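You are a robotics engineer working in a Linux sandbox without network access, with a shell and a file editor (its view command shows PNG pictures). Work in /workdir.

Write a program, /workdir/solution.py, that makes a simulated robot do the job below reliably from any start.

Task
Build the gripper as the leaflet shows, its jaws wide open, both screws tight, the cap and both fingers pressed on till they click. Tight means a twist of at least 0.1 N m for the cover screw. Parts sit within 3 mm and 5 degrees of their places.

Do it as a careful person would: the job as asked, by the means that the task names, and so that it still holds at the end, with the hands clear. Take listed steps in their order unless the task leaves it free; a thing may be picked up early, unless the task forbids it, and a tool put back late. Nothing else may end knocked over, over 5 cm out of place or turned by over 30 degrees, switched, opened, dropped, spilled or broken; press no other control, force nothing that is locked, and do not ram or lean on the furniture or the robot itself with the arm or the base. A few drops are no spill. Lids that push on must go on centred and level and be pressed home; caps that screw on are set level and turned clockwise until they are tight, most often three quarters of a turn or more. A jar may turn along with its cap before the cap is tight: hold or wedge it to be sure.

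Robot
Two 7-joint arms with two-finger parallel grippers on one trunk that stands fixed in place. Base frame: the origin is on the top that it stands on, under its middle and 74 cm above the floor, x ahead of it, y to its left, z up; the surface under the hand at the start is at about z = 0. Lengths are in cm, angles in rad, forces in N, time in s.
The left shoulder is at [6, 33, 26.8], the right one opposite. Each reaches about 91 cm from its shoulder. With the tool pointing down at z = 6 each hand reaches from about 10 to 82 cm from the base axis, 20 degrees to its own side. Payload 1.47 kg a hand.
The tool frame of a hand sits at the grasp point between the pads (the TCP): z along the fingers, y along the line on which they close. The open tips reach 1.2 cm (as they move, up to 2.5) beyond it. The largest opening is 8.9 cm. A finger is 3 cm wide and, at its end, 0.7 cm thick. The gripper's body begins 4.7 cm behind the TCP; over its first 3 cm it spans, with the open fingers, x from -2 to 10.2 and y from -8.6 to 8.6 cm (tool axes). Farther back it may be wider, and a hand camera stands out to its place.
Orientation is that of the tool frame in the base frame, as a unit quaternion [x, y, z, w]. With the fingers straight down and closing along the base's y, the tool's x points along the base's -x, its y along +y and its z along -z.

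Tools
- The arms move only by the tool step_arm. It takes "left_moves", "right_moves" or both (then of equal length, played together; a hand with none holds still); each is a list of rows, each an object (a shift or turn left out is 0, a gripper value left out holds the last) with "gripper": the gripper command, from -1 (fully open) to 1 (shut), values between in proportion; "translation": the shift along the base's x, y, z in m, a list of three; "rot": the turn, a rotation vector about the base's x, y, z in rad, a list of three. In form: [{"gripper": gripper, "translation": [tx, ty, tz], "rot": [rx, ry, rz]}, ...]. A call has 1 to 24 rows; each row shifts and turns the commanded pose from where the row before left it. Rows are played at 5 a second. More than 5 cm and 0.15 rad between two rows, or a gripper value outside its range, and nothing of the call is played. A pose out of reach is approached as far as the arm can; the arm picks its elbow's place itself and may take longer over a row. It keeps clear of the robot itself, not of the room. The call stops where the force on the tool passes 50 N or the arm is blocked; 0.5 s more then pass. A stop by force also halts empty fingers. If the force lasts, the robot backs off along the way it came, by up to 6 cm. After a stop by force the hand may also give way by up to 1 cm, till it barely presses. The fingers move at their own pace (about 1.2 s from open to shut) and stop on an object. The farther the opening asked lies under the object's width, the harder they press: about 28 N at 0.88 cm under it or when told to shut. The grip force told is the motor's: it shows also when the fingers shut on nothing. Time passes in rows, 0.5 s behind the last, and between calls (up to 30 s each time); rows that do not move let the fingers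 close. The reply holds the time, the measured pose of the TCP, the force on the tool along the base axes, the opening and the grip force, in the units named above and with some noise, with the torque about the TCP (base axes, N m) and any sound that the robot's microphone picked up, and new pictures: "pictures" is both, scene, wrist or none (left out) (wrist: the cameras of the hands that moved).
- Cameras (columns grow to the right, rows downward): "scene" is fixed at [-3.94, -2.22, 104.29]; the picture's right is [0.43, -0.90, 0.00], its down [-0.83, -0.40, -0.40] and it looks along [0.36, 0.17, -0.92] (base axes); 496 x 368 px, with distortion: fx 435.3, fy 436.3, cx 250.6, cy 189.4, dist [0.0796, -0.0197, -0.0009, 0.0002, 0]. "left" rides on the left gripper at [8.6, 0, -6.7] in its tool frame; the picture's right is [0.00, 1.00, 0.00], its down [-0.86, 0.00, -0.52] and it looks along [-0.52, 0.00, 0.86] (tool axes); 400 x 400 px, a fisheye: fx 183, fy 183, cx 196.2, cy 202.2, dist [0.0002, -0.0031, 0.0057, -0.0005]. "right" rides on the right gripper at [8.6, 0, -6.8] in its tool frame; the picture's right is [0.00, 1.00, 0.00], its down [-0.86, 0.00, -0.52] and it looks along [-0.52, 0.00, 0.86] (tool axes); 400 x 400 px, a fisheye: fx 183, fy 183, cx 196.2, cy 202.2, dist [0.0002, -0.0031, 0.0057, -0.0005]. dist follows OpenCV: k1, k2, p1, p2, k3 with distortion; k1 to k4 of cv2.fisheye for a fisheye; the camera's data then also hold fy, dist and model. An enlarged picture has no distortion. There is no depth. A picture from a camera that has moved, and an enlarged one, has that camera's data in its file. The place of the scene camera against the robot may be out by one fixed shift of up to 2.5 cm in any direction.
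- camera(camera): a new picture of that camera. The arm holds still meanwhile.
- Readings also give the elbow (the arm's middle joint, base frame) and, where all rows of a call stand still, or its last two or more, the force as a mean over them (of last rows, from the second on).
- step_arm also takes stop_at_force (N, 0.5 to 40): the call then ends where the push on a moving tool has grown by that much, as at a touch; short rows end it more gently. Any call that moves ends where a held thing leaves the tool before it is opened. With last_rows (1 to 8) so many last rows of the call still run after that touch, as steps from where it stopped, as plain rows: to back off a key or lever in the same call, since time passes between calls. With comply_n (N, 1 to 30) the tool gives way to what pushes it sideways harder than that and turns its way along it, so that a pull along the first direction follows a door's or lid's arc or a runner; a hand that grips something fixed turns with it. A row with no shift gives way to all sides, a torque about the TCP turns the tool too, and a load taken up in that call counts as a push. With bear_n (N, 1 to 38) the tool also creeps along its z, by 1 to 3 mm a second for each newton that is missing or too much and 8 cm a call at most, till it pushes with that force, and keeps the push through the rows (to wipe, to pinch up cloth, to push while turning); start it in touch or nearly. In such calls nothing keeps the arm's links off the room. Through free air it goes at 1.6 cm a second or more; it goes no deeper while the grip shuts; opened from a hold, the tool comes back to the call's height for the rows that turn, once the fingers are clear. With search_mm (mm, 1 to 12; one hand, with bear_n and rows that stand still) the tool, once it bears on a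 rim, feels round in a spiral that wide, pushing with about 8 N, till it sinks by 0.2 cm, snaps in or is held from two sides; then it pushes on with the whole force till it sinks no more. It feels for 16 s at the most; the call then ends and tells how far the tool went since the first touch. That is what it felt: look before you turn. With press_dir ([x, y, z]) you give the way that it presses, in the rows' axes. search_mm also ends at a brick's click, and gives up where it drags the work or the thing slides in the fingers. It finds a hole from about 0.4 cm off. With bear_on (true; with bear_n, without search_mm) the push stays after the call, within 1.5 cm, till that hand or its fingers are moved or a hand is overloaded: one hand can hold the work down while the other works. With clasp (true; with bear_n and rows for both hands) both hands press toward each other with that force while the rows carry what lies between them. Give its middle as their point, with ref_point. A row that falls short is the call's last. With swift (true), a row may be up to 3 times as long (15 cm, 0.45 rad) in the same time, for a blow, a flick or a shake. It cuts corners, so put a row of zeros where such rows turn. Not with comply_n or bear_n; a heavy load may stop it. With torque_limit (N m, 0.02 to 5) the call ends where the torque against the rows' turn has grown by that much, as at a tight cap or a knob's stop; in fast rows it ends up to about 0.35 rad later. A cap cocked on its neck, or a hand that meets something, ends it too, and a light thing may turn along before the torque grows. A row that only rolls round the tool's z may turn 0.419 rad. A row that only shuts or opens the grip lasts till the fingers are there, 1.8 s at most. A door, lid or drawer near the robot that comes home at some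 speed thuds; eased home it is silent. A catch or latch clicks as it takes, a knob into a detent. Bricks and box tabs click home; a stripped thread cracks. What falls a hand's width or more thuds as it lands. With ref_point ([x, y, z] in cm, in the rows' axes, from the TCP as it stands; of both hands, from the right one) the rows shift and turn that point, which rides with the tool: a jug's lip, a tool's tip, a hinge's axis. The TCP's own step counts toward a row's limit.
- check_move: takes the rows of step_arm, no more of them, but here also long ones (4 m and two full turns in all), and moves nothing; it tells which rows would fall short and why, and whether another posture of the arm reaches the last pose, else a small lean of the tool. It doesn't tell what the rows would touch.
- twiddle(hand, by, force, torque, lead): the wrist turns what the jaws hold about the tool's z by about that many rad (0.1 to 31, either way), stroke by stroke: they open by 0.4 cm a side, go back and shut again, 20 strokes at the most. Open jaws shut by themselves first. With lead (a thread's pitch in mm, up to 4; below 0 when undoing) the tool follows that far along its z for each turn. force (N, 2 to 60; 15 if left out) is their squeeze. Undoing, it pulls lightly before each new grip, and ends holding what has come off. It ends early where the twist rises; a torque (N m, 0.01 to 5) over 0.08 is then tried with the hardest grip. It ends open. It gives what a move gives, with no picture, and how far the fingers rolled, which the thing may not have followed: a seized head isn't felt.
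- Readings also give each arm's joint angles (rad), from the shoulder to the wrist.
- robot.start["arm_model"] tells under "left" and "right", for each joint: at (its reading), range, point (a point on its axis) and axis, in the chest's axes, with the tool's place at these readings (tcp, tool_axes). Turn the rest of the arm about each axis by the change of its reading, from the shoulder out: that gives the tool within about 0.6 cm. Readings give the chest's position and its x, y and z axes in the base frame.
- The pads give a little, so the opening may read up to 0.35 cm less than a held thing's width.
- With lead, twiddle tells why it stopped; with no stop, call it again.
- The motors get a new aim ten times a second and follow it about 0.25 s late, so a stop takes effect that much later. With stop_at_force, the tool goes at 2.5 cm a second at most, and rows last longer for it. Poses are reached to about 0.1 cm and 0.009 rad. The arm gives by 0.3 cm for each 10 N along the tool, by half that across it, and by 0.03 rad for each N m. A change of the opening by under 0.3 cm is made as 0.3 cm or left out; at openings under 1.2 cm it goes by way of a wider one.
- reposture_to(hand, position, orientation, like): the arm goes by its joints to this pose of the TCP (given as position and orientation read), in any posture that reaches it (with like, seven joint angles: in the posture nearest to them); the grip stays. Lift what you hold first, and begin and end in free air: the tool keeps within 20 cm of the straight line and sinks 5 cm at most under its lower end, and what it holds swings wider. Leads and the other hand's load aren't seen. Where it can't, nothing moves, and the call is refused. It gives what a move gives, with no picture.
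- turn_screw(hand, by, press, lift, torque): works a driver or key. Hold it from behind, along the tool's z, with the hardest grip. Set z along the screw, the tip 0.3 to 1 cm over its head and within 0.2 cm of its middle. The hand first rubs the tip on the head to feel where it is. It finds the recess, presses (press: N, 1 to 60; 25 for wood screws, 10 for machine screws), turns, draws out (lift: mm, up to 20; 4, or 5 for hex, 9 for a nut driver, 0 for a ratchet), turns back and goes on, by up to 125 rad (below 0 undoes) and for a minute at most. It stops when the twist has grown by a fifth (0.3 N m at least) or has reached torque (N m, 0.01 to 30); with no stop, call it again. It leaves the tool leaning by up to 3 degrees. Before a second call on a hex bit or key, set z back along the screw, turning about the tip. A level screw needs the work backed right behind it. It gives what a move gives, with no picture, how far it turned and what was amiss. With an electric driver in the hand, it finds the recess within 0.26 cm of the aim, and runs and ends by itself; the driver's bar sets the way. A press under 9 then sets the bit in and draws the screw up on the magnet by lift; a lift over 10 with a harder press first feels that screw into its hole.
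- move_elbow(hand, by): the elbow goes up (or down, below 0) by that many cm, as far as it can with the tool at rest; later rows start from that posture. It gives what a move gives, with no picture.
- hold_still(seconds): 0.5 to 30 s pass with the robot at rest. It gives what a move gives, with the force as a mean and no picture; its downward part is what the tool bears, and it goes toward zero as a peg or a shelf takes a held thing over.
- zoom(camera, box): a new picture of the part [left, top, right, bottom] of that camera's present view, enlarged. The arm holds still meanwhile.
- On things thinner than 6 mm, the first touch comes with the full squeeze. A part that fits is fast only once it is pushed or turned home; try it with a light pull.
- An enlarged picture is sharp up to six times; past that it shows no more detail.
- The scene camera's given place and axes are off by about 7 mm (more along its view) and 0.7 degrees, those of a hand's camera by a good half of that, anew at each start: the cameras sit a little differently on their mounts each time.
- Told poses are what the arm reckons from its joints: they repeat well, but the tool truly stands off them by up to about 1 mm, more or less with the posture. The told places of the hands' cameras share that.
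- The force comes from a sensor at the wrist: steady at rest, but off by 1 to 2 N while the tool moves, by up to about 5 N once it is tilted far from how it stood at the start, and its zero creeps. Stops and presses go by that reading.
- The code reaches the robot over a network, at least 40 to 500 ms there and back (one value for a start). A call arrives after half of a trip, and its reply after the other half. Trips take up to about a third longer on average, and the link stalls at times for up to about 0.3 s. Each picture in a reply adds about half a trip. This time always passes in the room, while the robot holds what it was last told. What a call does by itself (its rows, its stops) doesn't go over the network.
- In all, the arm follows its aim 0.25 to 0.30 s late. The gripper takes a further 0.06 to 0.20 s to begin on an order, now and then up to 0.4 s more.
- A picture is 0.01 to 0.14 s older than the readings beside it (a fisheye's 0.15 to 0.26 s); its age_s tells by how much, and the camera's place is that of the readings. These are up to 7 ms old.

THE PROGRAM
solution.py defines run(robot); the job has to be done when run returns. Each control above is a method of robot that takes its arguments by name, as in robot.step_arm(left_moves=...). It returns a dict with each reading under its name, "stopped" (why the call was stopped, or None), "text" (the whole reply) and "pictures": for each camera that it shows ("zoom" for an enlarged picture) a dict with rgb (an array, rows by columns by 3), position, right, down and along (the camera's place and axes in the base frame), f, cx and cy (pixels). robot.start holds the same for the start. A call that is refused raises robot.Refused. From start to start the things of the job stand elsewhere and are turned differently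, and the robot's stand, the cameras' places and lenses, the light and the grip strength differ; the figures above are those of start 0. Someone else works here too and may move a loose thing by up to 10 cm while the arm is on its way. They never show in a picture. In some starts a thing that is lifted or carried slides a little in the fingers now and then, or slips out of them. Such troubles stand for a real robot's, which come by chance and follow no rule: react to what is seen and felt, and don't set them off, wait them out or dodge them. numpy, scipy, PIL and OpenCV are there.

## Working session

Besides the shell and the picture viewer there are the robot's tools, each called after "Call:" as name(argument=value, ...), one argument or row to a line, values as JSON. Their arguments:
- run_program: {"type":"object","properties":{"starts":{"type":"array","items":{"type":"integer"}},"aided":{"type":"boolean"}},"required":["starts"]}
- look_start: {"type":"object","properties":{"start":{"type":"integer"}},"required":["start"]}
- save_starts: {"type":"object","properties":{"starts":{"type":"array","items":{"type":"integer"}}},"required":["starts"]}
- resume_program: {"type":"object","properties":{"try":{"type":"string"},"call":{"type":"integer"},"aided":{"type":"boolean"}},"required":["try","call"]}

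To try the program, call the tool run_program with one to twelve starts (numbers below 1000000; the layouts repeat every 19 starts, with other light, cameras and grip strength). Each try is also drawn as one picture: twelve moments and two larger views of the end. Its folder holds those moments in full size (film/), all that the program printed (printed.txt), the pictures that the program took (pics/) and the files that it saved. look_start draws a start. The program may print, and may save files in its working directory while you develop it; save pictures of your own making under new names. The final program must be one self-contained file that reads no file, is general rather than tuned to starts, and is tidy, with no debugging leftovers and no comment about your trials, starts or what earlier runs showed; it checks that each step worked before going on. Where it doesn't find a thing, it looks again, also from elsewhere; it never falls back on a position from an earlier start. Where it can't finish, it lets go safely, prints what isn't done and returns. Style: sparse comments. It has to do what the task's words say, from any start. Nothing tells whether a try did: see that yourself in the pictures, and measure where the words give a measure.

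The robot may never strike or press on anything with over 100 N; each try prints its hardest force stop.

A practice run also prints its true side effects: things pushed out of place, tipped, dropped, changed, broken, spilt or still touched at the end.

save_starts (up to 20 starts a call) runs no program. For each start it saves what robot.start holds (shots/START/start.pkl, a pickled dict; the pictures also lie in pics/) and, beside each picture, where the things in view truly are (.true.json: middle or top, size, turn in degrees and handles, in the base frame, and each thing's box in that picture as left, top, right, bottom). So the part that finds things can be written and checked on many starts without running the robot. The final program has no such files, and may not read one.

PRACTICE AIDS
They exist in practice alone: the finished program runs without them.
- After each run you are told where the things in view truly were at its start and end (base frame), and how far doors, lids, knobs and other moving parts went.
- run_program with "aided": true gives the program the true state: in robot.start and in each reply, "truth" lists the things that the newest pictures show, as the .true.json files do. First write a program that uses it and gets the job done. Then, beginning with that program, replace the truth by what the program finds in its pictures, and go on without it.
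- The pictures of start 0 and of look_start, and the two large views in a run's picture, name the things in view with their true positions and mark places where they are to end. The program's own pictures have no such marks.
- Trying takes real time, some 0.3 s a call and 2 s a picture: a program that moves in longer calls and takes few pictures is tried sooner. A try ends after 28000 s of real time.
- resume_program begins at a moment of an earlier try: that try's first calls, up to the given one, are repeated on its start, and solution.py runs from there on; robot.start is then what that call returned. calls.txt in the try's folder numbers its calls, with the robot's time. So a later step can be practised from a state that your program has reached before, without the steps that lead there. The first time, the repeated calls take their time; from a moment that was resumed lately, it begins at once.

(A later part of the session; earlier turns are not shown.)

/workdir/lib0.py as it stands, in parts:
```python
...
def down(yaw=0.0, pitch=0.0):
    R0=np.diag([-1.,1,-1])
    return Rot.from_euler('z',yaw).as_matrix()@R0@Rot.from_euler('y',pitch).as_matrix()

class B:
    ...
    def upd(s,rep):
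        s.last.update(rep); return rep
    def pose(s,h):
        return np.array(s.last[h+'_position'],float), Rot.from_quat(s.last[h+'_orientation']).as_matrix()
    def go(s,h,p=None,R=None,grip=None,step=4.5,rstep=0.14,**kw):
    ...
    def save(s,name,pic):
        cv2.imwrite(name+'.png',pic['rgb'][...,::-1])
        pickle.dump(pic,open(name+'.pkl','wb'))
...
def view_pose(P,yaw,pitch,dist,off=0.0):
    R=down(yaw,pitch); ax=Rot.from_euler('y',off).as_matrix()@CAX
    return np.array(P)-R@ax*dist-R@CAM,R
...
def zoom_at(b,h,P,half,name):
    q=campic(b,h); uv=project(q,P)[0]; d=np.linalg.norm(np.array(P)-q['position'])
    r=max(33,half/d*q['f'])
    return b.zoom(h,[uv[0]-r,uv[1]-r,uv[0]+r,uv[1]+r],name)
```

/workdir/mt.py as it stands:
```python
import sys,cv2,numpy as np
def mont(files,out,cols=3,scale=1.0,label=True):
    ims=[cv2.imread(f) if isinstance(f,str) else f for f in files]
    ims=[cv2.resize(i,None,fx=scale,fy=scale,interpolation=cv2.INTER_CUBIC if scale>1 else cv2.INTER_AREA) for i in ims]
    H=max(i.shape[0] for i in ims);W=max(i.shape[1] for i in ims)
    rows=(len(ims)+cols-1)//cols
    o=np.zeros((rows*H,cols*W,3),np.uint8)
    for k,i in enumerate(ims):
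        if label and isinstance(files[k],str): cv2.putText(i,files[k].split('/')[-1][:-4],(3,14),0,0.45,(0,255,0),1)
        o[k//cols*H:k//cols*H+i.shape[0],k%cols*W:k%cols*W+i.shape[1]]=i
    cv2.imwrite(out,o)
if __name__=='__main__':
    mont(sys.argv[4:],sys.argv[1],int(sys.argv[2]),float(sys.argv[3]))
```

View /workdir/v/a.png

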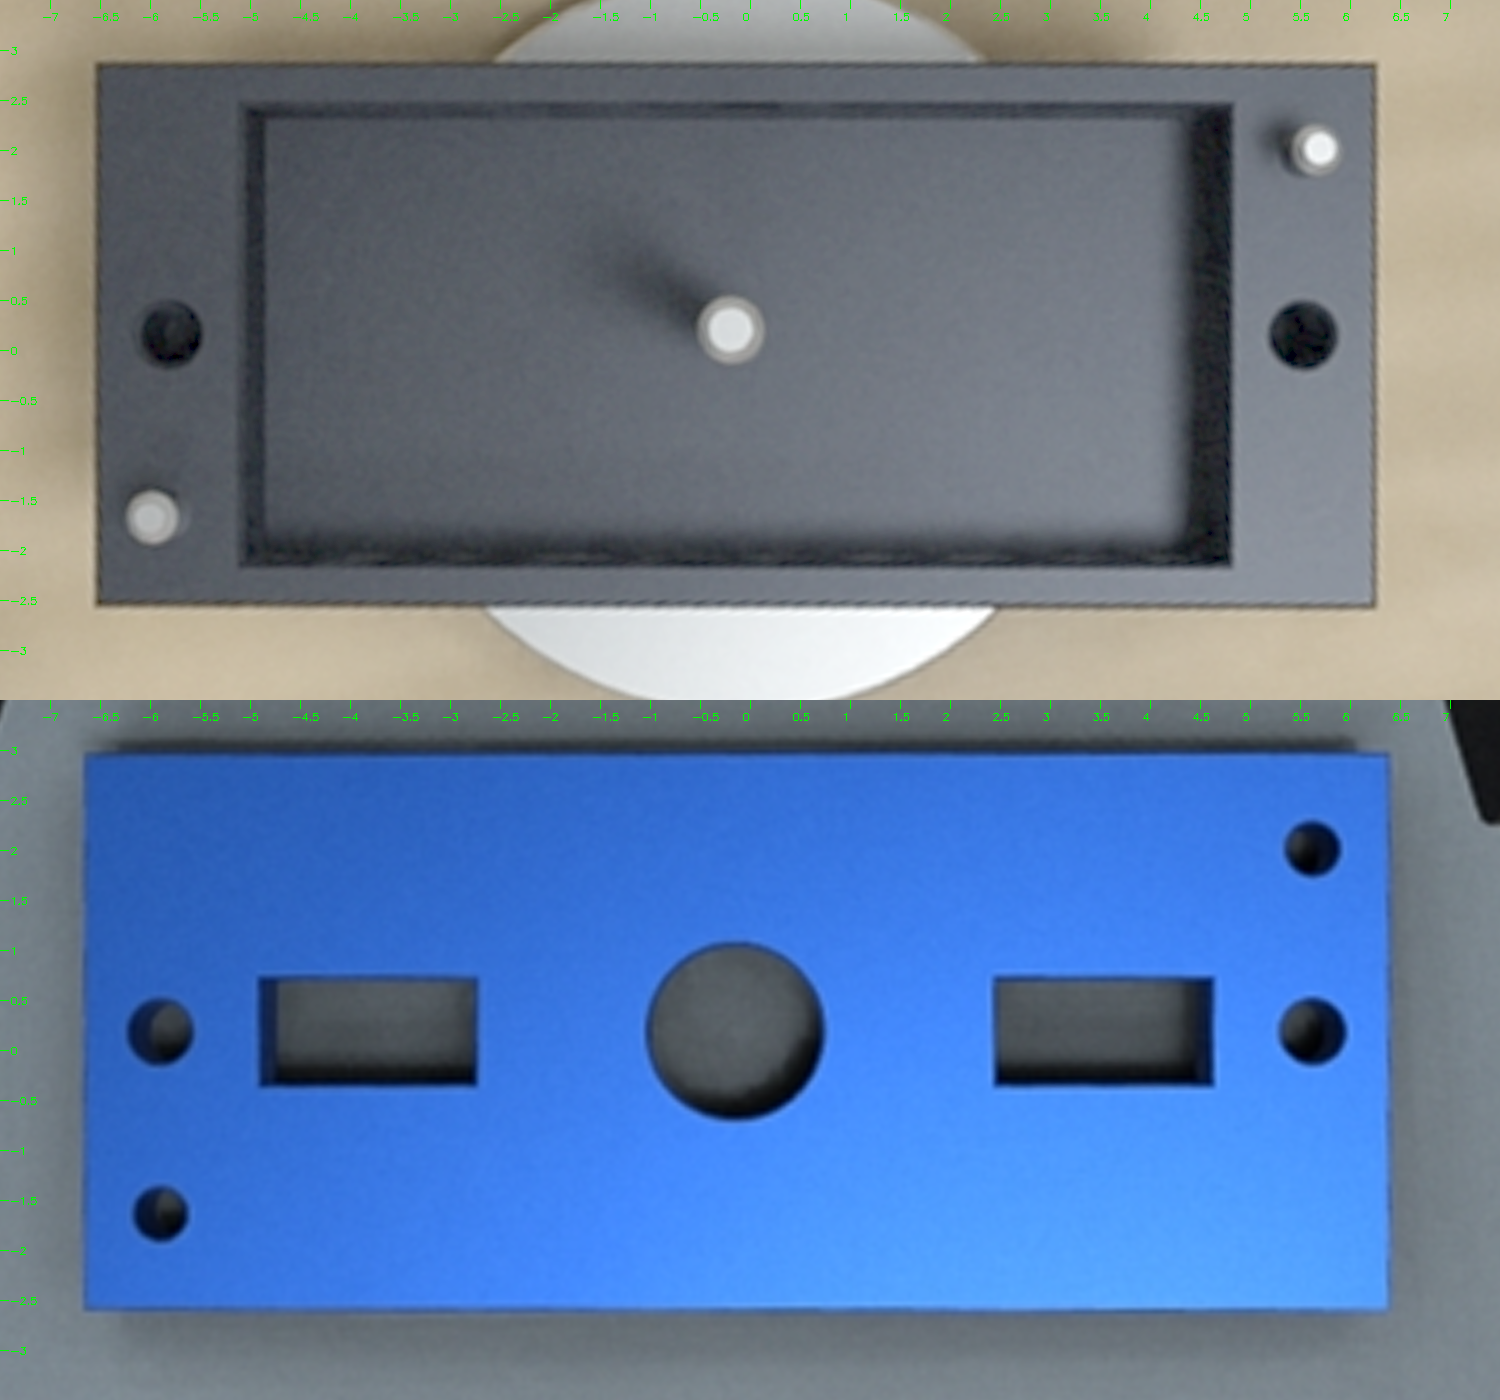

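```bash
mkdir -p /workdir/src && cd /workdir && cat > src/a_geom.py <<'E'
"""Builds the leaflet's rack-and-pinion gripper with two arms. Lengths are in cm."""
import itertools

import cv2
import numpy as np
from numpy.linalg import inv, norm
from scipy.spatial.transform import Rotation

PI = np.pi
X, Y, Z = np.eye(3)
HANDS = ("left", "right")


class Failed(Exception):
    """A step that did not work."""


# ---------------------------------------------------------------- poses

def pose(at=(0, 0, 0), rot=None):
    T = np.eye(4)
    T[:3, 3] = at
    if rot is not None:
        T[:3, :3] = rot
    return T


def shift(x=0.0, y=0.0, z=0.0):
    return pose((x, y, z))


def turn(axis, angle=1.0):
    return pose(rot=Rotation.from_rotvec(np.multiply(axis, angle)).as_matrix())


def carry(T, points):
    return np.asarray(points, float) @ T[:3, :3].T + T[:3, 3]


def unit(v):
    return v / (norm(v, axis=-1, keepdims=True) + 1e-12)


def gap_between(A, B):
    """Shift and rotation vector, in the outer frame, that take pose A to pose B."""
    return np.r_[B[:3, 3] - A[:3, 3], Rotation.from_matrix(B[:3, :3] @ A[:3, :3].T).as_rotvec()]


def nudged(T, d):
    return pose(T[:3, 3] + d[:3], turn(d[3:])[:3, :3] @ T[:3, :3])


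def heading(v):
    return np.arctan2(v[1], v[0])


def angle_between(a, b):
    return np.arccos(np.clip(unit(a) @ unit(b), -1, 1))


def wrap(angle, period=2 * PI):
    return (angle + period / 2) % period - period / 2


def swung(T, axis, to):
    """T, turned about its origin by the least angle that lays its own axis along 'to'."""
    now = T[:3, :3] @ axis
    return nudged(T, np.r_[0, 0, 0, unit(np.cross(now, to)) * angle_between(now, to)])


def tool_down(yaw=0.0, pitch=0.0):
    """Fingers down; a positive pitch lifts the camera's side."""
    return turn(Z, yaw) @ turn(Y, PI + pitch)

E
cat > src/b_shape.py <<'E'

# ---------------------------------------------------------------- shapes

def rect(x0, x1, y0, y1):
    return [(x0, y0), (x1, y0), (x1, y1), (x0, y1)]


def prism(outline, z0, z1, cut=False, edges="bst"):
    """'edges' names those that show: bottom, sides, top."""
    return dict(outline=np.array(outline, float), z=(z0, z1), cut=cut, edges=edges)


def rod(r, z0, z1, at=(0, 0), cut=False, edges="bst"):
    a = np.arange(48) * PI / 24
    return dict(prism(np.c_[np.cos(a), np.sin(a)] * r + at, z0, z1, cut, edges), r=r, at=np.array(at, float))


class Shape:
    """A stack of prisms and rods, with sample points along its edges."""

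    def __init__(self, solids, spacing, cell=0.01):
        self.solids, self.spacing, self.cell = solids, spacing, cell
        corners = np.vstack([s["outline"] for s in solids])
        self.levels = np.unique([s["z"] for s in solids])
        self.low = np.r_[corners.min(0), self.levels[0]]
        self.high = np.r_[corners.max(0), self.levels[-1]]
        self.middle = (self.low + self.high) / 2
        self.radius = norm(self.high - self.low) / 2
        self.layers = self._raster()
        self.points, self.tangents = self._edges()

    def _raster(self):
        size = np.ceil((self.high - self.low)[:2] / self.cell).astype(int) + 3
        layers = np.zeros((len(self.levels) + 1, size[1], size[0]), np.uint8)
        for layer, z in zip(layers[1:], (self.levels[1:] + self.levels[:-1]) / 2):
            for s in self.solids:
                if s["z"][0] < z < s["z"][1]:
                    pixels = np.round(((s["outline"] - self.low[:2]) / self.cell + 1) * 16).astype(np.int32)
                    cv2.fillPoly(layer, [pixels], int(not s["cut"]), shift=4)
            layer[:] = cv2.erode(layer, np.ones((3, 3), np.uint8))
        return layers

    def _along(self, a, b):
        n = max(1, int(norm(b - a) / self.spacing + 0.37))
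        return a + (b - a) * ((np.arange(n) + 0.5) / n)[:, None], np.tile(unit(b - a), (n, 1))

    def _edges(self):
        runs = []
        for s in self.solids:
            for z, name in zip(s["z"], "bt"):
                if name not in s["edges"]:
                    continue
                if "r" in s:
                    a = np.linspace(0, 2 * PI, max(16, int(2 * PI * s["r"] / self.spacing)), endpoint=False)
                    out = np.c_[np.cos(a), np.sin(a), 0 * a]
                    runs.append((out * s["r"] + np.r_[s["at"], z], np.cross(Z, out)))
                else:
                    ring = np.c_[s["outline"], np.full(len(s["outline"]), z)]
                    runs += [self._along(a, b) for a, b in zip(ring, np.roll(ring, -1, 0))]
            if "s" in s["edges"] and "r" not in s:
                runs += [self._along(np.r_[c, s["z"][0]], np.r_[c, s["z"][1]]) for c in s["outline"]]
        return tuple(np.vstack(part) for part in zip(*runs))

    def edges_from(self, eye):
        """Edge points and tangents, with the outlines that rods show to this eye."""
        runs = [(self.points, self.tangents)]
        for s in self.solids:
            if "r" in s and "s" in s["edges"] and not s["cut"]:
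                away = eye[:2] - s["at"]
                half = np.arccos(min(1.0, s["r"] / (norm(away) + 1e-9)))
                for a in heading(away) + np.array([-half, half]) if half > 0 else ():
                    c = s["at"] + s["r"] * np.array([np.cos(a), np.sin(a)])
                    runs.append(self._along(np.r_[c, s["z"][0]], np.r_[c, s["z"][1]]))
        return tuple(np.vstack(part) for part in zip(*runs))

    def inside(self, points):
        cells = ((points[..., :2] - self.low[:2]) / self.cell + 1.5).astype(np.int32)
        return self.layers[np.searchsorted(self.levels, points[..., 2]),
                           cells[..., 1].clip(0, self.layers.shape[1] - 1),
                           cells[..., 0].clip(0, self.layers.shape[2] - 1)] > 0

    def hides(self, points, eye, samples=40):
        """Which points this shape hides from the eye, all in its own frame."""
        way = unit(eye - points) + 1e-9
        a, b = (self.low - points) / way, (self.high - points) / way
        near = np.maximum(np.minimum(a, b).max(1), 5 * self.cell)
        far = np.minimum(np.maximum(a, b).min(1), norm(eye - points, axis=1))
        hit = far > near
        t = near[hit, None] + (far - near)[hit, None] * np.linspace(0.02, 1, samples) ** 1.5
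        hit[hit] = self.inside(points[hit, None] + way[hit, None] * t[..., None]).any(1)
        return hit

E
cat > src/d_vision.py <<'E'

# ---------------------------------------------------------------- pictures and edge fitting

class View:
    """An enlarged picture with its camera; 'mount' is the hand's correction of the told camera pose."""

    def __init__(self, picture, mount, tool=None, screens=()):
        self.rgb, self.f = picture["rgb"], picture["f"]
        self.centre = np.array([picture["cx"], picture["cy"]])
        axes = np.c_[picture["right"], picture["down"], picture["along"]]
        self.told = pose(picture["position"], Rotation.from_matrix(axes).as_matrix())
        self.mount, self.tool, self.screens = mount, tool, list(screens)
        self.fields = {}

    @property
    def camera(self):
        return self.told @ self.mount

    def project(self, points):
        p = carry(inv(self.camera), points)
        return p[..., :2] / np.maximum(p[..., 2:], 0.1) * self.f + self.centre

    def on_plane(self, pixels, z):
        pixels = np.atleast_2d(pixels)
        way = np.c_[(pixels - self.centre) / self.f, np.ones(len(pixels))] @ self.camera[:3, :3].T
        return self.camera[:3, 3] + way * (z - self.camera[2, 3]) / np.minimum(way[:, 2:], -1e-3)

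    def scale_at(self, point):
        """Pixels to the cm."""
        return self.f / max(1.0, carry(inv(self.camera), point)[2])

    def field(self, blur):
        """Colour gradients as a doubled-angle vector (two channels), and the local brightness."""
        if blur not in self.fields:
            image = cv2.GaussianBlur(self.rgb.astype(np.float32), (0, 0), blur)
            gx = cv2.Sobel(image, cv2.CV_32F, 1, 0) * (blur / 8)
            gy = cv2.Sobel(image, cv2.CV_32F, 0, 1) * (blur / 8)
            self.fields[blur] = np.dstack([(gx * gx - gy * gy).mean(2), 2 * (gx * gy).mean(2), image.mean(2)])
        return self.fields[blur]

    def sample(self, image, pixels):
        flat = pixels.reshape(len(pixels), -1, 2).astype(np.float32)
        found = cv2.remap(image, flat, None, cv2.INTER_LINEAR, borderMode=cv2.BORDER_CONSTANT)
        return found.reshape(pixels.shape[:-1] + image.shape[2:])

    def open_to(self, points, screens=()):
        """Which points lie in the picture, hidden neither by the hand nor by the screens."""
        pixels = self.project(points)
        seen = ((pixels > 4) & (pixels < np.array(self.rgb.shape[1::-1]) - 5)).all(1)
        for shape, T in self.screens + list(screens):
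            back = inv(T)
            seen[seen] = ~shape.hides(carry(back, points[seen]), carry(back, self.camera[:3, 3]))
        return seen

    def edges_of(self, shape, T, screens=(), every=1):
        """The shape's visible edge points, with their pixels and their normals in the picture."""
        eye = carry(inv(T), self.camera[:3, 3])
        own, tangents = (a[::every] for a in shape.edges_from(eye))
        seen = ~shape.hides(own, eye) & (norm(np.cross(tangents, unit(own - eye)), axis=1) > 0.2)
        seen[seen] = self.open_to(carry(T, own[seen]), screens)
        own, tangents = own[seen], tangents[seen]
        pixels = self.project(carry(T, own))
        along = unit(self.project(carry(T, own + 0.01 * tangents)) - pixels)
        return own, pixels, along[:, ::-1] * (1, -1)

    def nearest_edges(self, pixels, normals, blur, reach):
        """Offset along each normal to the likeliest picture edge, and that edge's strength (0 to 1)."""
        step = max(0.5, blur * 0.7)
        offsets = np.arange(-np.ceil(reach / step) - 1, np.ceil(reach / step) + 2) * step
        spots = pixels[:, None] + offsets[:, None] * normals[:, None]
        side = normals[:, None, ::-1] * (1.5 * blur, -1.5 * blur)
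        field = sum(self.sample(self.field(blur), spots + k * side) for k in (-1, 0, 1)) / 3
        power = np.sqrt(np.maximum((field[..., :2] * doubled(normals)[:, None]).sum(2), 0))
        left, mid, right = power[:, :-2], power[:, 1:-1], power[:, 2:]
        strength = mid ** 2 / (mid ** 2 + edge_floor(field[:, 1:-1, 2]) ** 2) * ((mid >= left) & (mid > right))
        best = (strength * np.exp(-(offsets[1:-1] / reach) ** 2)).argmax(1)
        left, mid, right, strength = (a[np.arange(len(best)), best] for a in (left, mid, right, strength))
        between = (0.5 * (right - left) / (2 * mid - left - right + 1e-6)).clip(-0.5, 0.5)
        return offsets[1:-1][best] + between * step, strength


def doubled(normals):
    return np.c_[normals[:, 0] ** 2 - normals[:, 1] ** 2, 2 * normals[:, 0] * normals[:, 1]]


def edge_floor(brightness):
    """The gradient at which an edge counts half."""
    return 1.0 + 0.02 * brightness


def edge_terms(view, shape, T, blur, reach, screens=()):
    """Weighted misses in pixels, and their slopes for the shape's pose and for the camera's mount."""
    own, pixels, normals = view.edges_of(shape, T, screens)
    if len(own) < 6:
        return np.zeros(0), np.zeros((0, 6)), np.zeros((0, 6))
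    miss, strength = view.nearest_edges(pixels, normals, blur, reach)
    weight = strength / np.sqrt(1 + (miss / (0.3 * reach)) ** 2) / blur
    points = carry(T, own)
    p = carry(inv(view.camera), points)
    slope = np.c_[normals, -(normals * p[:, :2]).sum(1) / p[:, 2]] * (view.f / p[:, 2] * weight)[:, None]
    outer = slope @ view.camera[:3, :3].T
    return miss * weight, np.c_[outer, np.cross(points - T[:3, 3], outer)], -np.c_[slope, np.cross(p, slope)]


def schedule(view, T, slack):
    """Blur and reach, from coarse to fine, for a pose that may be out by 'slack'."""
    reach = max(2.5, slack * view.scale_at(T[:3, 3]))
    reaches = np.geomspace(reach, 2.0, 3 + int(2.5 * np.log2(reach / 2)))
    return [(min((0.8, 1.5, 3.0), key=lambda b: abs(b - r / 6)), r) for r in reaches] + [(0.8, 2.0)] * 2


def fit(views, shape, T, slack, leeway=(0.5, 0.5, 0.5, 0.3, 0.3, 0.3), screens=(), prior=None):
    """Draws a pose onto the pictures' edges; 'leeway' tells how far it may stray from the prior."""
    prior = T if prior is None else prior
    hold = np.diag(3.0 / np.array(leeway)) if np.ndim(leeway) == 1 else 3.0 * inv(leeway)
    for blur, reach in schedule(views[0], T, slack):
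        terms = [edge_terms(v, shape, T, blur, reach, screens) for v in views]
        A = np.vstack([t[1] for t in terms] + [hold])
        b = np.concatenate([t[0] for t in terms] + [hold @ gap_between(T, prior)])
        T = nudged(T, np.linalg.lstsq(A, b, rcond=None)[0])
    return T


def support(views, shape, T, screens=(), reach=2.0):
    """The share of the shape's visible edge points that the pictures bear out, and their number."""
    found = []
    for view in views:
        _, pixels, normals = view.edges_of(shape, T, screens)
        if len(pixels):
            miss, strength = view.nearest_edges(pixels, normals, 0.8, reach)
            found.append(strength * np.exp(-0.5 * (miss / reach) ** 2))
    found = np.concatenate(found + [np.zeros(1)])
    return found.mean(), len(found)

E
cat > dev.py <<'E'
import glob,pickle,os,json
for _f in sorted(glob.glob('/workdir/src/*.py')):
    exec(compile(open(_f).read(),_f,'exec'))
from mt import mont
np.set_printoptions(precision=3,suppress=True,linewidth=170)
def draw(view,items,scale=2,gam=0.7,screens=()):
    im=cv2.resize(view.rgb[...,::-1],None,fx=scale,fy=scale,interpolation=cv2.INTER_CUBIC)
    im=(255*(im/255.)**gam).astype(np.uint8)
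    for shape,T in items:
        _,px,n=view.edges_of(shape,T,[s for s in list(screens)+list(items) if s[1] is not T])
        if not len(px): continue
        miss,st=view.nearest_edges(px,n,0.8,2.0)
        for p,m,s in zip(px,miss,st):
            q=((p+0.5)*scale-0.5)*16
            cv2.circle(im,(int(q[0]),int(q[1])),14,(0,255,0) if s>0.5 and abs(m)<1.3 else (255,0,255),-1,cv2.LINE_AA,4)
    return im
E
cat lib0.py > solution.py; cat >> solution.py <<'E'
def run(robot):
    b=B(robot)
    def views(h,name,P,half,lst):
        for i,(yaw,pitch,dist,off) in enumerate(lst):
            p,R=view_pose(P,yaw,pitch,dist,off)
            r=b.go(h,p,R)
            b.upd(robot.step_arm(**{h+'_moves':[{}]*2}))
            zoom_at(b,h,P,half,'%s_%s%d'%(h,name,i))
    for h,s in (('right',1),('left',-1)):
        b.go(h,[32,8.5,24],down())
        y0=0.6*s
        views(h,'body',[32.1,8.5,6.5],7.6,[(y0,0.63,22,-0.1),(y0,0,22,-0.1),(y0,-0.2,18,0.0),(y0,0.5,17,-0.3),(y0+0.9*s,0.2,20,-0.1),(y0-1.4*s,0.2,20,-0.1),(y0-2.4*s,0.4,20,0),(y0,0.9,22,0.1),(y0,0.3,28,0.1)])
        views(h,'bodyL',[33.2,13.7,6.3],2.5,[(y0,0.63,15,-0.1),(y0,0,15,-0.1),(y0+s,0,15,-0.1)])
        views(h,'bodyC',[32.1,8.5,7],2.5,[(y0,0.63,15,-0.1),(y0,-0.1,15,-0.1),(y0+s,-0.1,15,-0.1)])
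        b.go(h,[32,-20*s,24],down())
        if h=='right':
            views(h,'cover',[35.3,-13.5,1.3],7.5,[(0,0.63,20,-0.1),(0,0,20,-0.1),(1.2,0,20,-0.1),(-1.2,0,20,-0.1)])
            views(h,'coverL',[35.3,-9,1.3],3,[(0,0.63,15,-0.1),(0,0,15,-0.1),(-1.2,0,15,-0.1)])
            views(h,'bush',[34.9,-33.5,0.8],2,[(0,0.63,13,-0.1),(0,-0.2,14,0),(-1.2,-0.2,14,0)])
            b.go(h,[30,-5,20],down())
            views(h,'screw',[22.6,6.4,0.4],2,[(1.5,0.63,13,-0.1),(1.5,0.0,13,-0.1),(0.9,0.0,13,-0.1),(0.2,0,13,-0.1)])
            views(h,'cap',[22.3,2.4,.7],2,[(1.5,0.63,13,-0.1),(1.5,-0.2,14,0),(0.3,-0.2,14,0)])
            b.go(h,[20,-5,15],down(1.2))
            views(h,'pinion',[14.6,-6,1.3],2,[(1.6,0.63,15,-0.1),(1.6,0,15,-0.1),(2.6,-0.1,15,0)])
            b.go(h,[25,-10,20],down(1))
            b.go(h,[35,-30,25],down())
    views('left','slide',[29.8,42,2.6],4,[(0,0.63,16,-0.1),(0,0,16,-0.1),(-1.3,0,16,-0.1),(1.3,0,16,-0.1),(2.6,0,16,-0.1)])
    views('left','finger',[41.9,31.9,1.9],2.7,[(2.9,-0.2,15,0),(2.2,0,15,0),(1.3,-0.2,15,0),(0,0.63,14,-0.1),(0,-0.2,15,0),(-1.3,0,15,0)])
    b.go('left',[40,25,20],down())
    views('left','pad',[44.1,18.5,1.6],2.3,[(-1,0.63,15,-0.1),(-1,0,15,-0.1),(0,0,15,-0.1),(-2,0,15,-0.1)])
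E
```

```text
(no output)
```

Call:
run_program(
  starts=[0,19],
)

```text
start 0: the program ran to its end; ended at 282 s after 204 calls; force stops 4, the hardest at 57 N; side effects: none; picture: runs/008_start0/film.png
truly, at the start (base frame, cm): gripper body middle [32.1, 8.5, 4.4], turned -102.0 degrees; toothed slide middle [29.8, 42.0, 2.6], turned -90.0 degrees; red finger pad middle [44.1, 18.5, 1.6], turned -158.0 degrees; toothed slide middle [21.5, 38.0, 2.2], turned -11.0 degrees; red finger pad middle [63.6, 38.5, 1.6], turned 138.0 degrees; brass pinion middle [14.6, -6.0, 1.3], turned -56.0 degrees; blue slotted cover middle [35.3, -13.5, 1.3], turned -90.0 degrees; flanged bush middle [34.9, -33.5, 0.8], turned 73.0 degrees; gripper finger middle [30.0, 22.2, 1.1], turned -112.0 degrees; gripper finger middle [41.9, 31.9, 1.9], turned -12.0 degrees; yellow shaft cap middle [22.3, 2.4, 0.7], turned 144.0 degrees; cover screw middle [41.4, 5.0, 0.4], turned 129.0 degrees; cover screw middle [22.6, 6.4, 0.4], turned -37.0 degrees; gripper leaflet middle [62.3, 7.4, 13.3], turned -90.0 degrees; cross screwdriver middle [44.3, -16.5, 2.4], turned -90.0 degrees; jaw board middle [36.8, 36.5, 0.5], turned -90.0 degrees
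truly, at the end (base frame, cm): gripper body middle [26.4, 0.2, 4.4], turned -153.0 degrees; toothed slide middle [29.8, 42.0, 2.6], turned -90.0 degrees; red finger pad middle [44.1, 18.5, 1.6], turned -158.0 degrees; toothed slide middle [21.5, 38.0, 2.2], turned -11.0 degrees; red finger pad middle [63.6, 38.5, 1.6], turned 138.0 degrees; brass pinion middle [14.6, -6.0, 1.3], turned -56.0 degrees; blue slotted cover middle [35.3, -13.6, 1.3], turned -90.0 degrees; flanged bush middle [34.9, -33.5, 0.8], turned 73.0 degrees; gripper finger middle [30.0, 22.2, 1.1], turned -112.0 degrees; gripper finger middle [41.9, 31.9, 1.9], turned -12.0 degrees; yellow shaft cap middle [19.6, 2.5, 0.7], turned 111.0 degrees; cover screw middle [41.4, 5.0, 0.4], turned 129.0 degrees; cover screw middle [22.6, 6.4, 0.4], turned -37.0 degrees; jaw board middle [36.8, 36.5, 0.5], turned -90.0 degrees; gripper leaflet middle [62.3, 7.4, 13.3], turned -90.0 degrees; cover board middle [36.8, -16.6, 0.9], turned -90.0 degrees
stopped stopped in row 12 (right hand): the force on the tool passed its limit at 55 N (the readings are from after the stop); the commanded pose is now the measured one
stopped stopped in row 5 (right hand): the force on the tool passed its limit at 57 N (the readings are from after the stop); the commanded pose is now the measured one
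stopped stopped in row 5 (right hand): the force on the tool passed its limit at 52 N (the readings are from after the stop); the commanded pose is now the measured one
stopped stopped in row 6 (right hand): the force on the tool passed its limit at 53 N (the readings are from after the stop); the commanded pose is now the measured one

start 19: the program ran to its end; ended at 237 s after 204 calls; force stops 4, the hardest at 64 N; side effects: none; picture: runs/008_start19/film.png
truly, at the start (base frame, cm): gripper body middle [32.1, 8.5, 4.4], turned -102.0 degrees; toothed slide middle [29.8, 42.0, 2.6], turned -90.0 degrees; red finger pad middle [44.1, 18.5, 1.6], turned -158.0 degrees; toothed slide middle [21.5, 38.0, 2.2], turned -11.0 degrees; red finger pad middle [63.6, 38.5, 1.6], turned 138.0 degrees; brass pinion middle [14.6, -6.0, 1.3], turned -56.0 degrees; blue slotted cover middle [35.3, -13.5, 1.3], turned -90.0 degrees; flanged bush middle [34.9, -33.5, 0.8], turned 73.0 degrees; gripper finger middle [30.0, 22.2, 1.1], turned -112.0 degrees; gripper finger middle [41.9, 31.9, 1.9], turned -12.0 degrees; yellow shaft cap middle [22.3, 2.4, 0.7], turned 144.0 degrees; cover screw middle [41.4, 5.0, 0.4], turned 129.0 degrees; cover screw middle [22.6, 6.4, 0.4], turned -37.0 degrees; gripper leaflet middle [62.3, 7.4, 13.3], turned -90.0 degrees; cross screwdriver middle [44.3, -16.5, 2.4], turned -90.0 degrees; jaw board middle [36.8, 36.5, 0.5], turned -90.0 degrees
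truly, at the end (base frame, cm): gripper body middle [26.2, -0.6, 4.9], turned -150.0 degrees; toothed slide middle [29.8, 42.0, 2.6], turned -90.0 degrees; red finger pad middle [44.1, 18.5, 1.6], turned -158.0 degrees; toothed slide middle [21.5, 38.0, 2.2], turned -11.0 degrees; red finger pad middle [63.6, 38.5, 1.6], turned 138.0 degrees; brass pinion middle [14.6, -6.0, 1.3], turned -56.0 degrees; blue slotted cover middle [35.0, -13.9, 1.3], turned -88.0 degrees; flanged bush middle [34.9, -33.5, 0.8], turned 73.0 degrees; gripper finger middle [30.0, 22.2, 1.1], turned -112.0 degrees; gripper finger middle [41.9, 31.9, 1.9], turned -12.0 degrees; yellow shaft cap middle [20.3, 2.5, 0.7], turned 116.0 degrees; cover screw middle [41.4, 5.0, 0.4], turned 129.0 degrees; cover screw middle [22.5, 6.4, 0.4], turned -80.0 degrees; jaw board middle [36.8, 36.5, 0.5], turned -90.0 degrees; gripper leaflet middle [62.3, 7.4, 13.3], turned -90.0 degrees; cover board middle [36.6, -16.9, 0.9], turned -88.0 degrees
stopped stopped in row 12 (right hand): the force on the tool passed its limit at 50 N (the readings are from after the stop); the commanded pose is now the measured one
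stopped stopped in row 5 (right hand): the force on the tool passed its limit at 64 N (the readings are from after the stop); the commanded pose is now the measured one
stopped stopped in row 4 (right hand): the force on the tool passed its limit at 51 N (the readings are from after the stop); the commanded pose is now the measured one
stopped stopped in row 7 (right hand): the force on the tool passed its limit at 58 N (the readings are from after the stop); the commanded pose is now the measured one
```

```bash
cd /workdir; ls -l --time-style=full-iso runs/00[89]*/right_body0.png runs/00[89]*/left_pad3.png
```

```text
-rw-r--r-- 1 agent agent 180566 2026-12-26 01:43:29.993185720 +0000 runs/008_start0/left_pad3.png
-rw-r--r-- 1 agent agent 194946 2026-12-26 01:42:02.075631633 +0000 runs/008_start0/right_body0.png
-rw-r--r-- 1 agent agent 195727 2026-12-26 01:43:23.726605180 +0000 runs/008_start19/left_pad3.png
-rw-r--r-- 1 agent agent 190897 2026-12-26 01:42:01.898601268 +0000 runs/008_start19/right_body0.png
```

```bash
cd /workdir; cat > shapes_dev.py <<'E'
from dev import *
def body_s(p):
    s=[rod(p['fr'],0,p['fz'],edges='t'),rod(2.3,p['fz'],p['z0'],edges=''),
       prism(rect(-p['L'],p['L'],-p['W'],p['W']),p['z0'],p['top']),
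       prism(rect(-p['pl'],p['pl'],-p['pw'],p['pw']),p['floor'],p['top'],cut=True,edges='t'),
       rod(p['sr'],p['floor'],p['sz'],edges='st'),rod(p['sr2'],p['sz'],8.8,edges='t')]
    for k in (-1,1):
        s+=[rod(p['hr'],p['floor'],p['top'],(k*p['hx'],0),cut=True,edges='t'),
            rod(p['dr'],p['top'],p['dz'],(k*p['dx'],k*p['dy']),edges='st'),rod(p['dr2'],p['dz'],p['dz2'],(k*p['dx'],k*p['dy']),edges='t')]
    return Shape(s,0.15,0.02)
BODYP=dict(fr=4.8,fz=1.0,z0=3.9,L=6.8,W=2.9,top=6.1,pl=5.27,pw=2.455,floor=4.9,sr=0.3,sz=8.7,sr2=0.2,hr=0.36,hx=6.0,dr=0.25,dz=6.7,dx=6.0,dy=1.9,dr2=0.15,dz2=6.8)
def cover_s(p):
    h=p['h']; s=[prism(rect(-p['L'],p['L'],-p['W'],p['W']),0,h),rod(p['cr'],0,h,cut=True)]
    for k in (-1,1):
        s+=[prism(rect(k*p['s0'],k*p['s1'],-p['sw'],p['sw']),0,h,cut=True),rod(p['hr'],0,h,(k*p['hx'],0),cut=True),rod(p['dr'],0,h,(k*p['dx'],k*p['dy']),cut=True)]
    return Shape(s,0.15,0.02)
COVERP=dict(L=6.8,W=2.9,h=0.8,cr=0.925,s0=2.69,s1=4.98,sw=0.56,hr=0.345,hx=6.0,dr=0.285,dx=6.0,dy=1.9)
def load(pat,mount):
    return [View(pickle.load(open(f,'rb')),mount) for f in sorted(glob.glob(pat))]
def pixel_terms(view,shape,T,blur,reach,shapes2,eps):
    own,pixels,normals=view.edges_of(shape,T)
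    r,Jp,Jc=edge_terms(view,shape,T,blur,reach)
    if not len(r): return r,Jp,Jc,np.zeros((0,len(shapes2)))
    eye=carry(inv(T),view.camera[:3,3]); allp=shape.edges_from(eye)[0]
    from scipy.spatial import cKDTree
    idx=cKDTree(allp).query(own)[1]
    Js=[]
    for s2 in shapes2:
        q=s2.edges_from(eye)[0]
        d=(q[idx]-own)/eps if len(q)==len(allp) else 0*own
        Js.append((Jp[:,:3]*(d@T[:3,:3].T)).sum(1))
    return r,Jp,Jc,np.array(Js).reshape(len(shapes2),-1).T
def bundle(groups,mounts,fn=None,p=None,free=(),sched=[(3,20),(3,14),(3,10),(1.5,7),(1.5,5),(0.8,3),(0.8,3),(0.8,2),(0.8,2),(0.8,2),(0.8,2)],cal=True,perview=0.0):
    """groups: [views, shape or None, T]"""
    p=dict(p or {}); free=list(free); nm=len(mounts)
    for blur,reach in sched:
        sh=fn(p) if fn else None; eps=1e-5
        s2=[fn({**p,k:p[k]+eps}) for k in free]
        N=6*len(groups)+6*nm+len(free); H=np.eye(N)*1e-1; g=np.zeros(N); rr=[]
        for gi,(views,shape,T) in enumerate(groups):
            for v in views:
                r,Jp,Jc,Js=pixel_terms(v,shape or sh,T,blur,reach,[] if shape else s2,eps)
                if not len(r): continue
                A=np.zeros((len(r),N)); A[:,6*gi:6*gi+6]=Jp
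                mi=[i for i,m in enumerate(mounts) if m is v.mount][0]
                if cal: A[:,6*len(groups)+6*mi:6*len(groups)+6*mi+6]=Jc
                if not shape and free: A[:,-len(free):]=Js
                if perview:
                    K=inv(Jc.T@Jc+np.diag(1/np.array([perview]*3+[perview/40]*3)**2)); B=A.T@Jc
                    H+=A.T@A-B@K@B.T; g+=A.T@r-B@K@(Jc.T@r); rr.append(r-Jc@K@Jc.T@r)
                else: H+=A.T@A; g+=A.T@r; rr.append(r)
        if free: H[-len(free):,-len(free):]+=np.eye(len(free))*100
        d=np.linalg.solve(H,g)
        for gi,G in enumerate(groups): G[2]=nudged(G[2],d[6*gi:6*gi+6])
        for mi,m in enumerate(mounts): m[:]=m@nudged(np.eye(4),d[6*len(groups)+6*mi:][:6])
        for k,x in zip(free,d[N-len(free):]): p[k]+=x
    print('rms',np.concatenate(rr).std())
    return p
def show(T): return np.r_[T[:3,3],np.degrees(Rotation.from_matrix(T[:3,:3]).as_euler('xyz'))]
E
cat > t1.py <<'E'
from shapes_dev import *
for d in ('runs/008_start0','runs/008_start19'):
    M=np.eye(4)
    vb=load(d+'/right_body?.pkl',M)
    Tb=shift(32.1,8.5,0)@turn(Z,np.radians(-102))
    G=[[vb,None,Tb]]
    bundle(G,[M],body_s,BODYP)
    print(show(M),show(G[0][2]))
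    G[0][0]=vb+load(d+'/right_body[LC]?.pkl',M)
    p=bundle(G,[M],body_s,BODYP,[k for k in BODYP if k not in('L','floor')],sched=[(3,12),(1.5,8),(1.5,5),(1.5,5),(0.8,3),(0.8,3),(0.8,2),(0.8,2),(0.8,2)],perview=0.02)
    print(show(M),show(G[0][2]),{k:round(v,3) for k,v in p.items()})
    np.save(d+'/Mr.npy',M)
    if d.endswith('t0'): mont([draw(v,[(body_s(p),G[0][2])],1.2) for v in G[0][0]][::2],'v/a.png',4)
E
time python3 t1.py | sed 's/np.float64//g'
```

```text
Traceback (most recent call last):
  File "/workdir/t1.py", line 7, in <module>
    bundle(G,[M],body_s,BODYP)
    ~~~~~~^^^^^^^^^^^^^^^^^^^^
  File "/workdir/shapes_dev.py", line 42, in bundle
    r,Jp,Jc,Js=pixel_terms(v,shape or sh,T,blur,reach,[] if shape else s2,eps)
               ~~~~~~~~~~~^^^^^^^^^^^^^^^^^^^^^^^^^^^^^^^^^^^^^^^^^^^^^^^^^^^^
  File "/workdir/shapes_dev.py", line 32, in pixel_terms
    return r,Jp,Jc,np.array(Js).reshape(len(shapes2),-1).T
                   ~~~~~~~~~~~~~~~~~~~~^^^^^^^^^^^^^^^^^
ValueError: cannot reshape array of size 0 into shape (0,newaxis)

real	0m0.352s
user	0m0.471s
sys	0m0.052s
```

View /workdir/v/a.png

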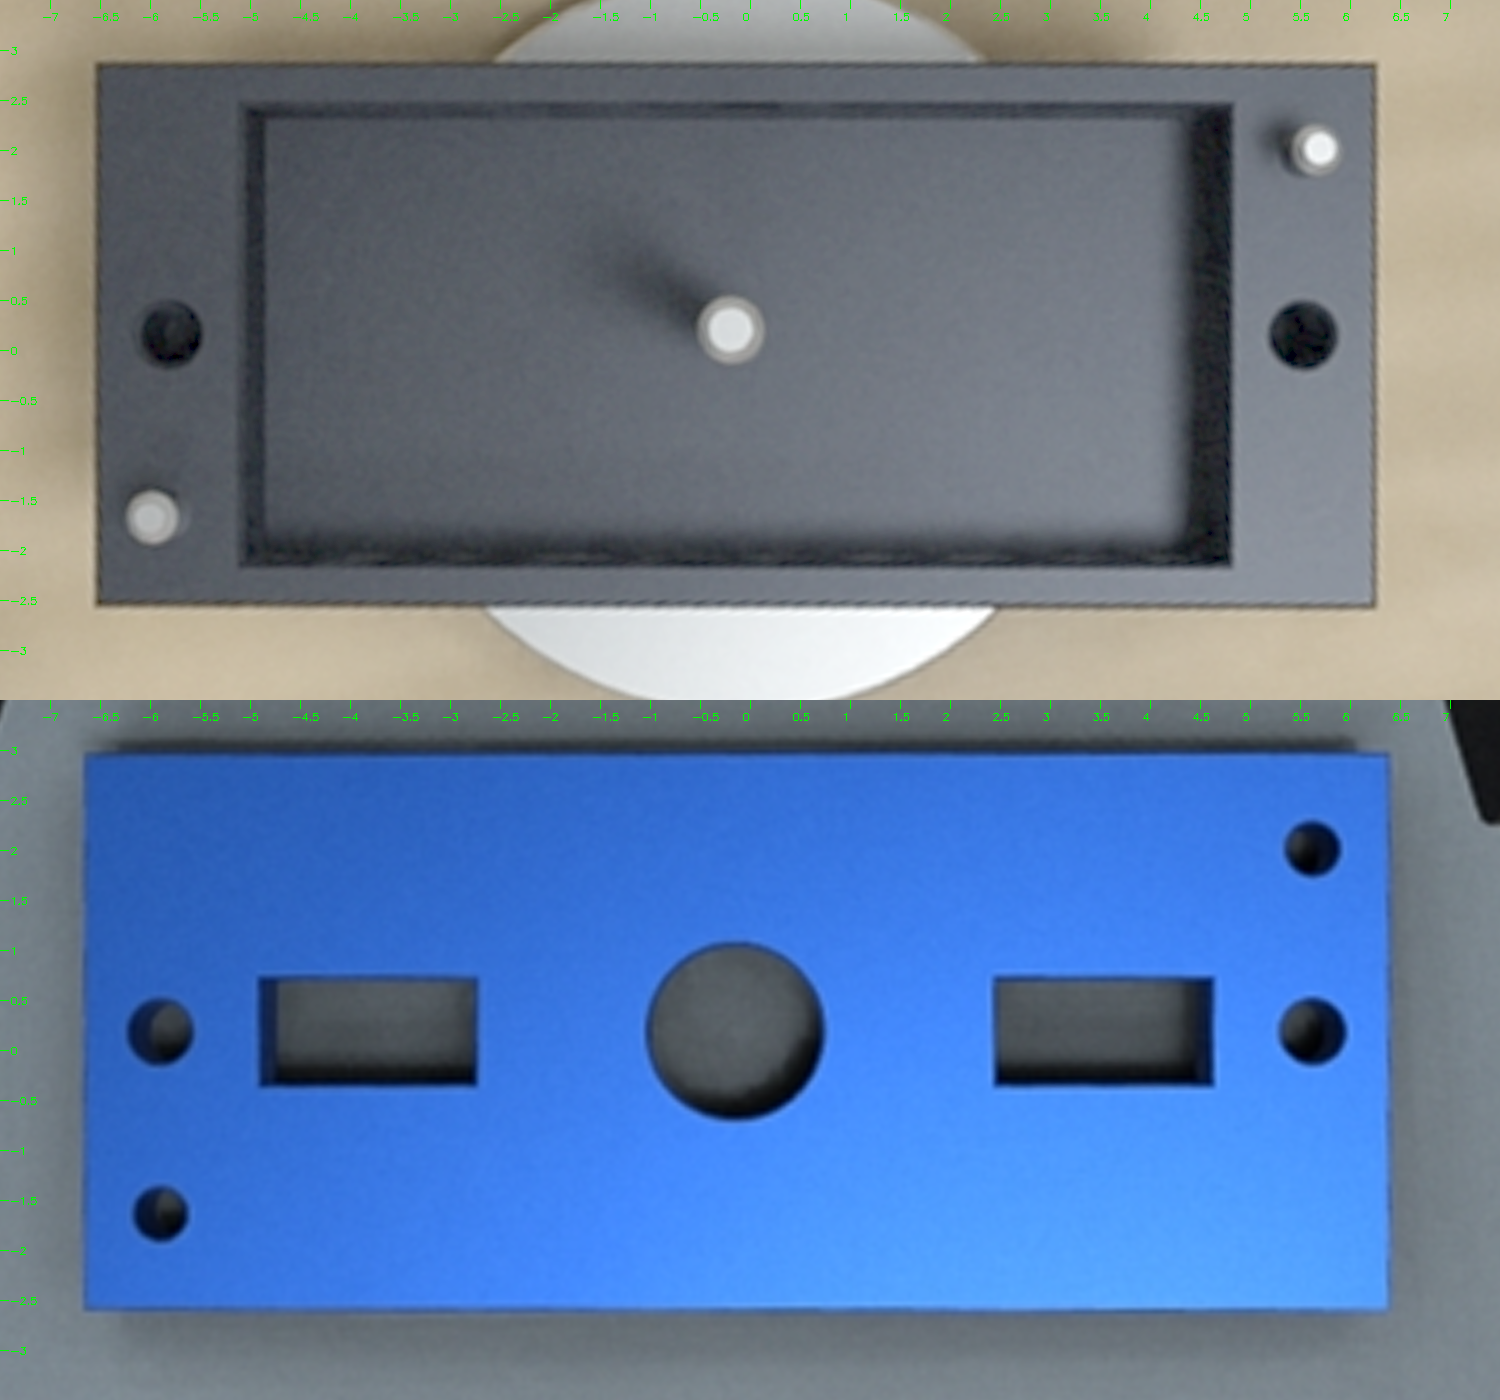

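```bash
cd /workdir; sed -i 's/reshape(len(shapes2),-1).T/reshape(len(shapes2),len(r)).T/' shapes_dev.py; time python3 t1.py | sed 's/np.float64//g'
```

```text
rms 0.4140797702030049
[-0.3   -0.209 -0.78  -0.05   0.304 -0.26 ] [  32.165    8.413   -0.146    0.07    -0.268 -101.853]
rms 0.37101806618811123
[-0.27  -0.187 -0.812 -0.053  0.242 -0.064] [  32.182    8.446   -0.066    0.093   -0.049 -102.045] {'fr': (4.722), 'fz': (1.182), 'z0': (3.787), 'L': 6.8, 'W': (2.896), 'top': (6.056), 'pl': (5.242), 'pw': (2.455), 'floor': 4.9, 'sr': (0.298), 'sz': (8.8), 'sr2': (0.298), 'hr': (0.331), 'hx': (6.009), 'dr': (0.236), 'dz': (6.736), 'dx': (5.999), 'dy': (1.898), 'dr2': (0.235), 'dz2': (6.734)}
rms 0.42310646962699733
[ 0.125  0.169  0.58   0.022 -0.037 -0.245] [  32.14     8.552   -0.146    0.103   -0.08  -101.747]
rms 0.3767385995687799
[ 0.17   0.246  0.558  0.168 -0.166 -0.07 ] [  32.155    8.561    0.012    0.085   -0.022 -101.943] {'fr': (4.742), 'fz': (0.959), 'z0': (3.673), 'L': 6.8, 'W': (2.899), 'top': (5.967), 'pl': (5.238), 'pw': (2.46), 'floor': 4.9, 'sr': (0.293), 'sz': (8.716), 'sr2': (0.231), 'hr': (0.339), 'hx': (6.002), 'dr': (0.237), 'dz': (6.645), 'dx': (5.991), 'dy': (1.902), 'dr2': (0.236), 'dz2': (6.644)}
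real	0m6.452s
user	0m9.817s
sys	0m0.262s
```

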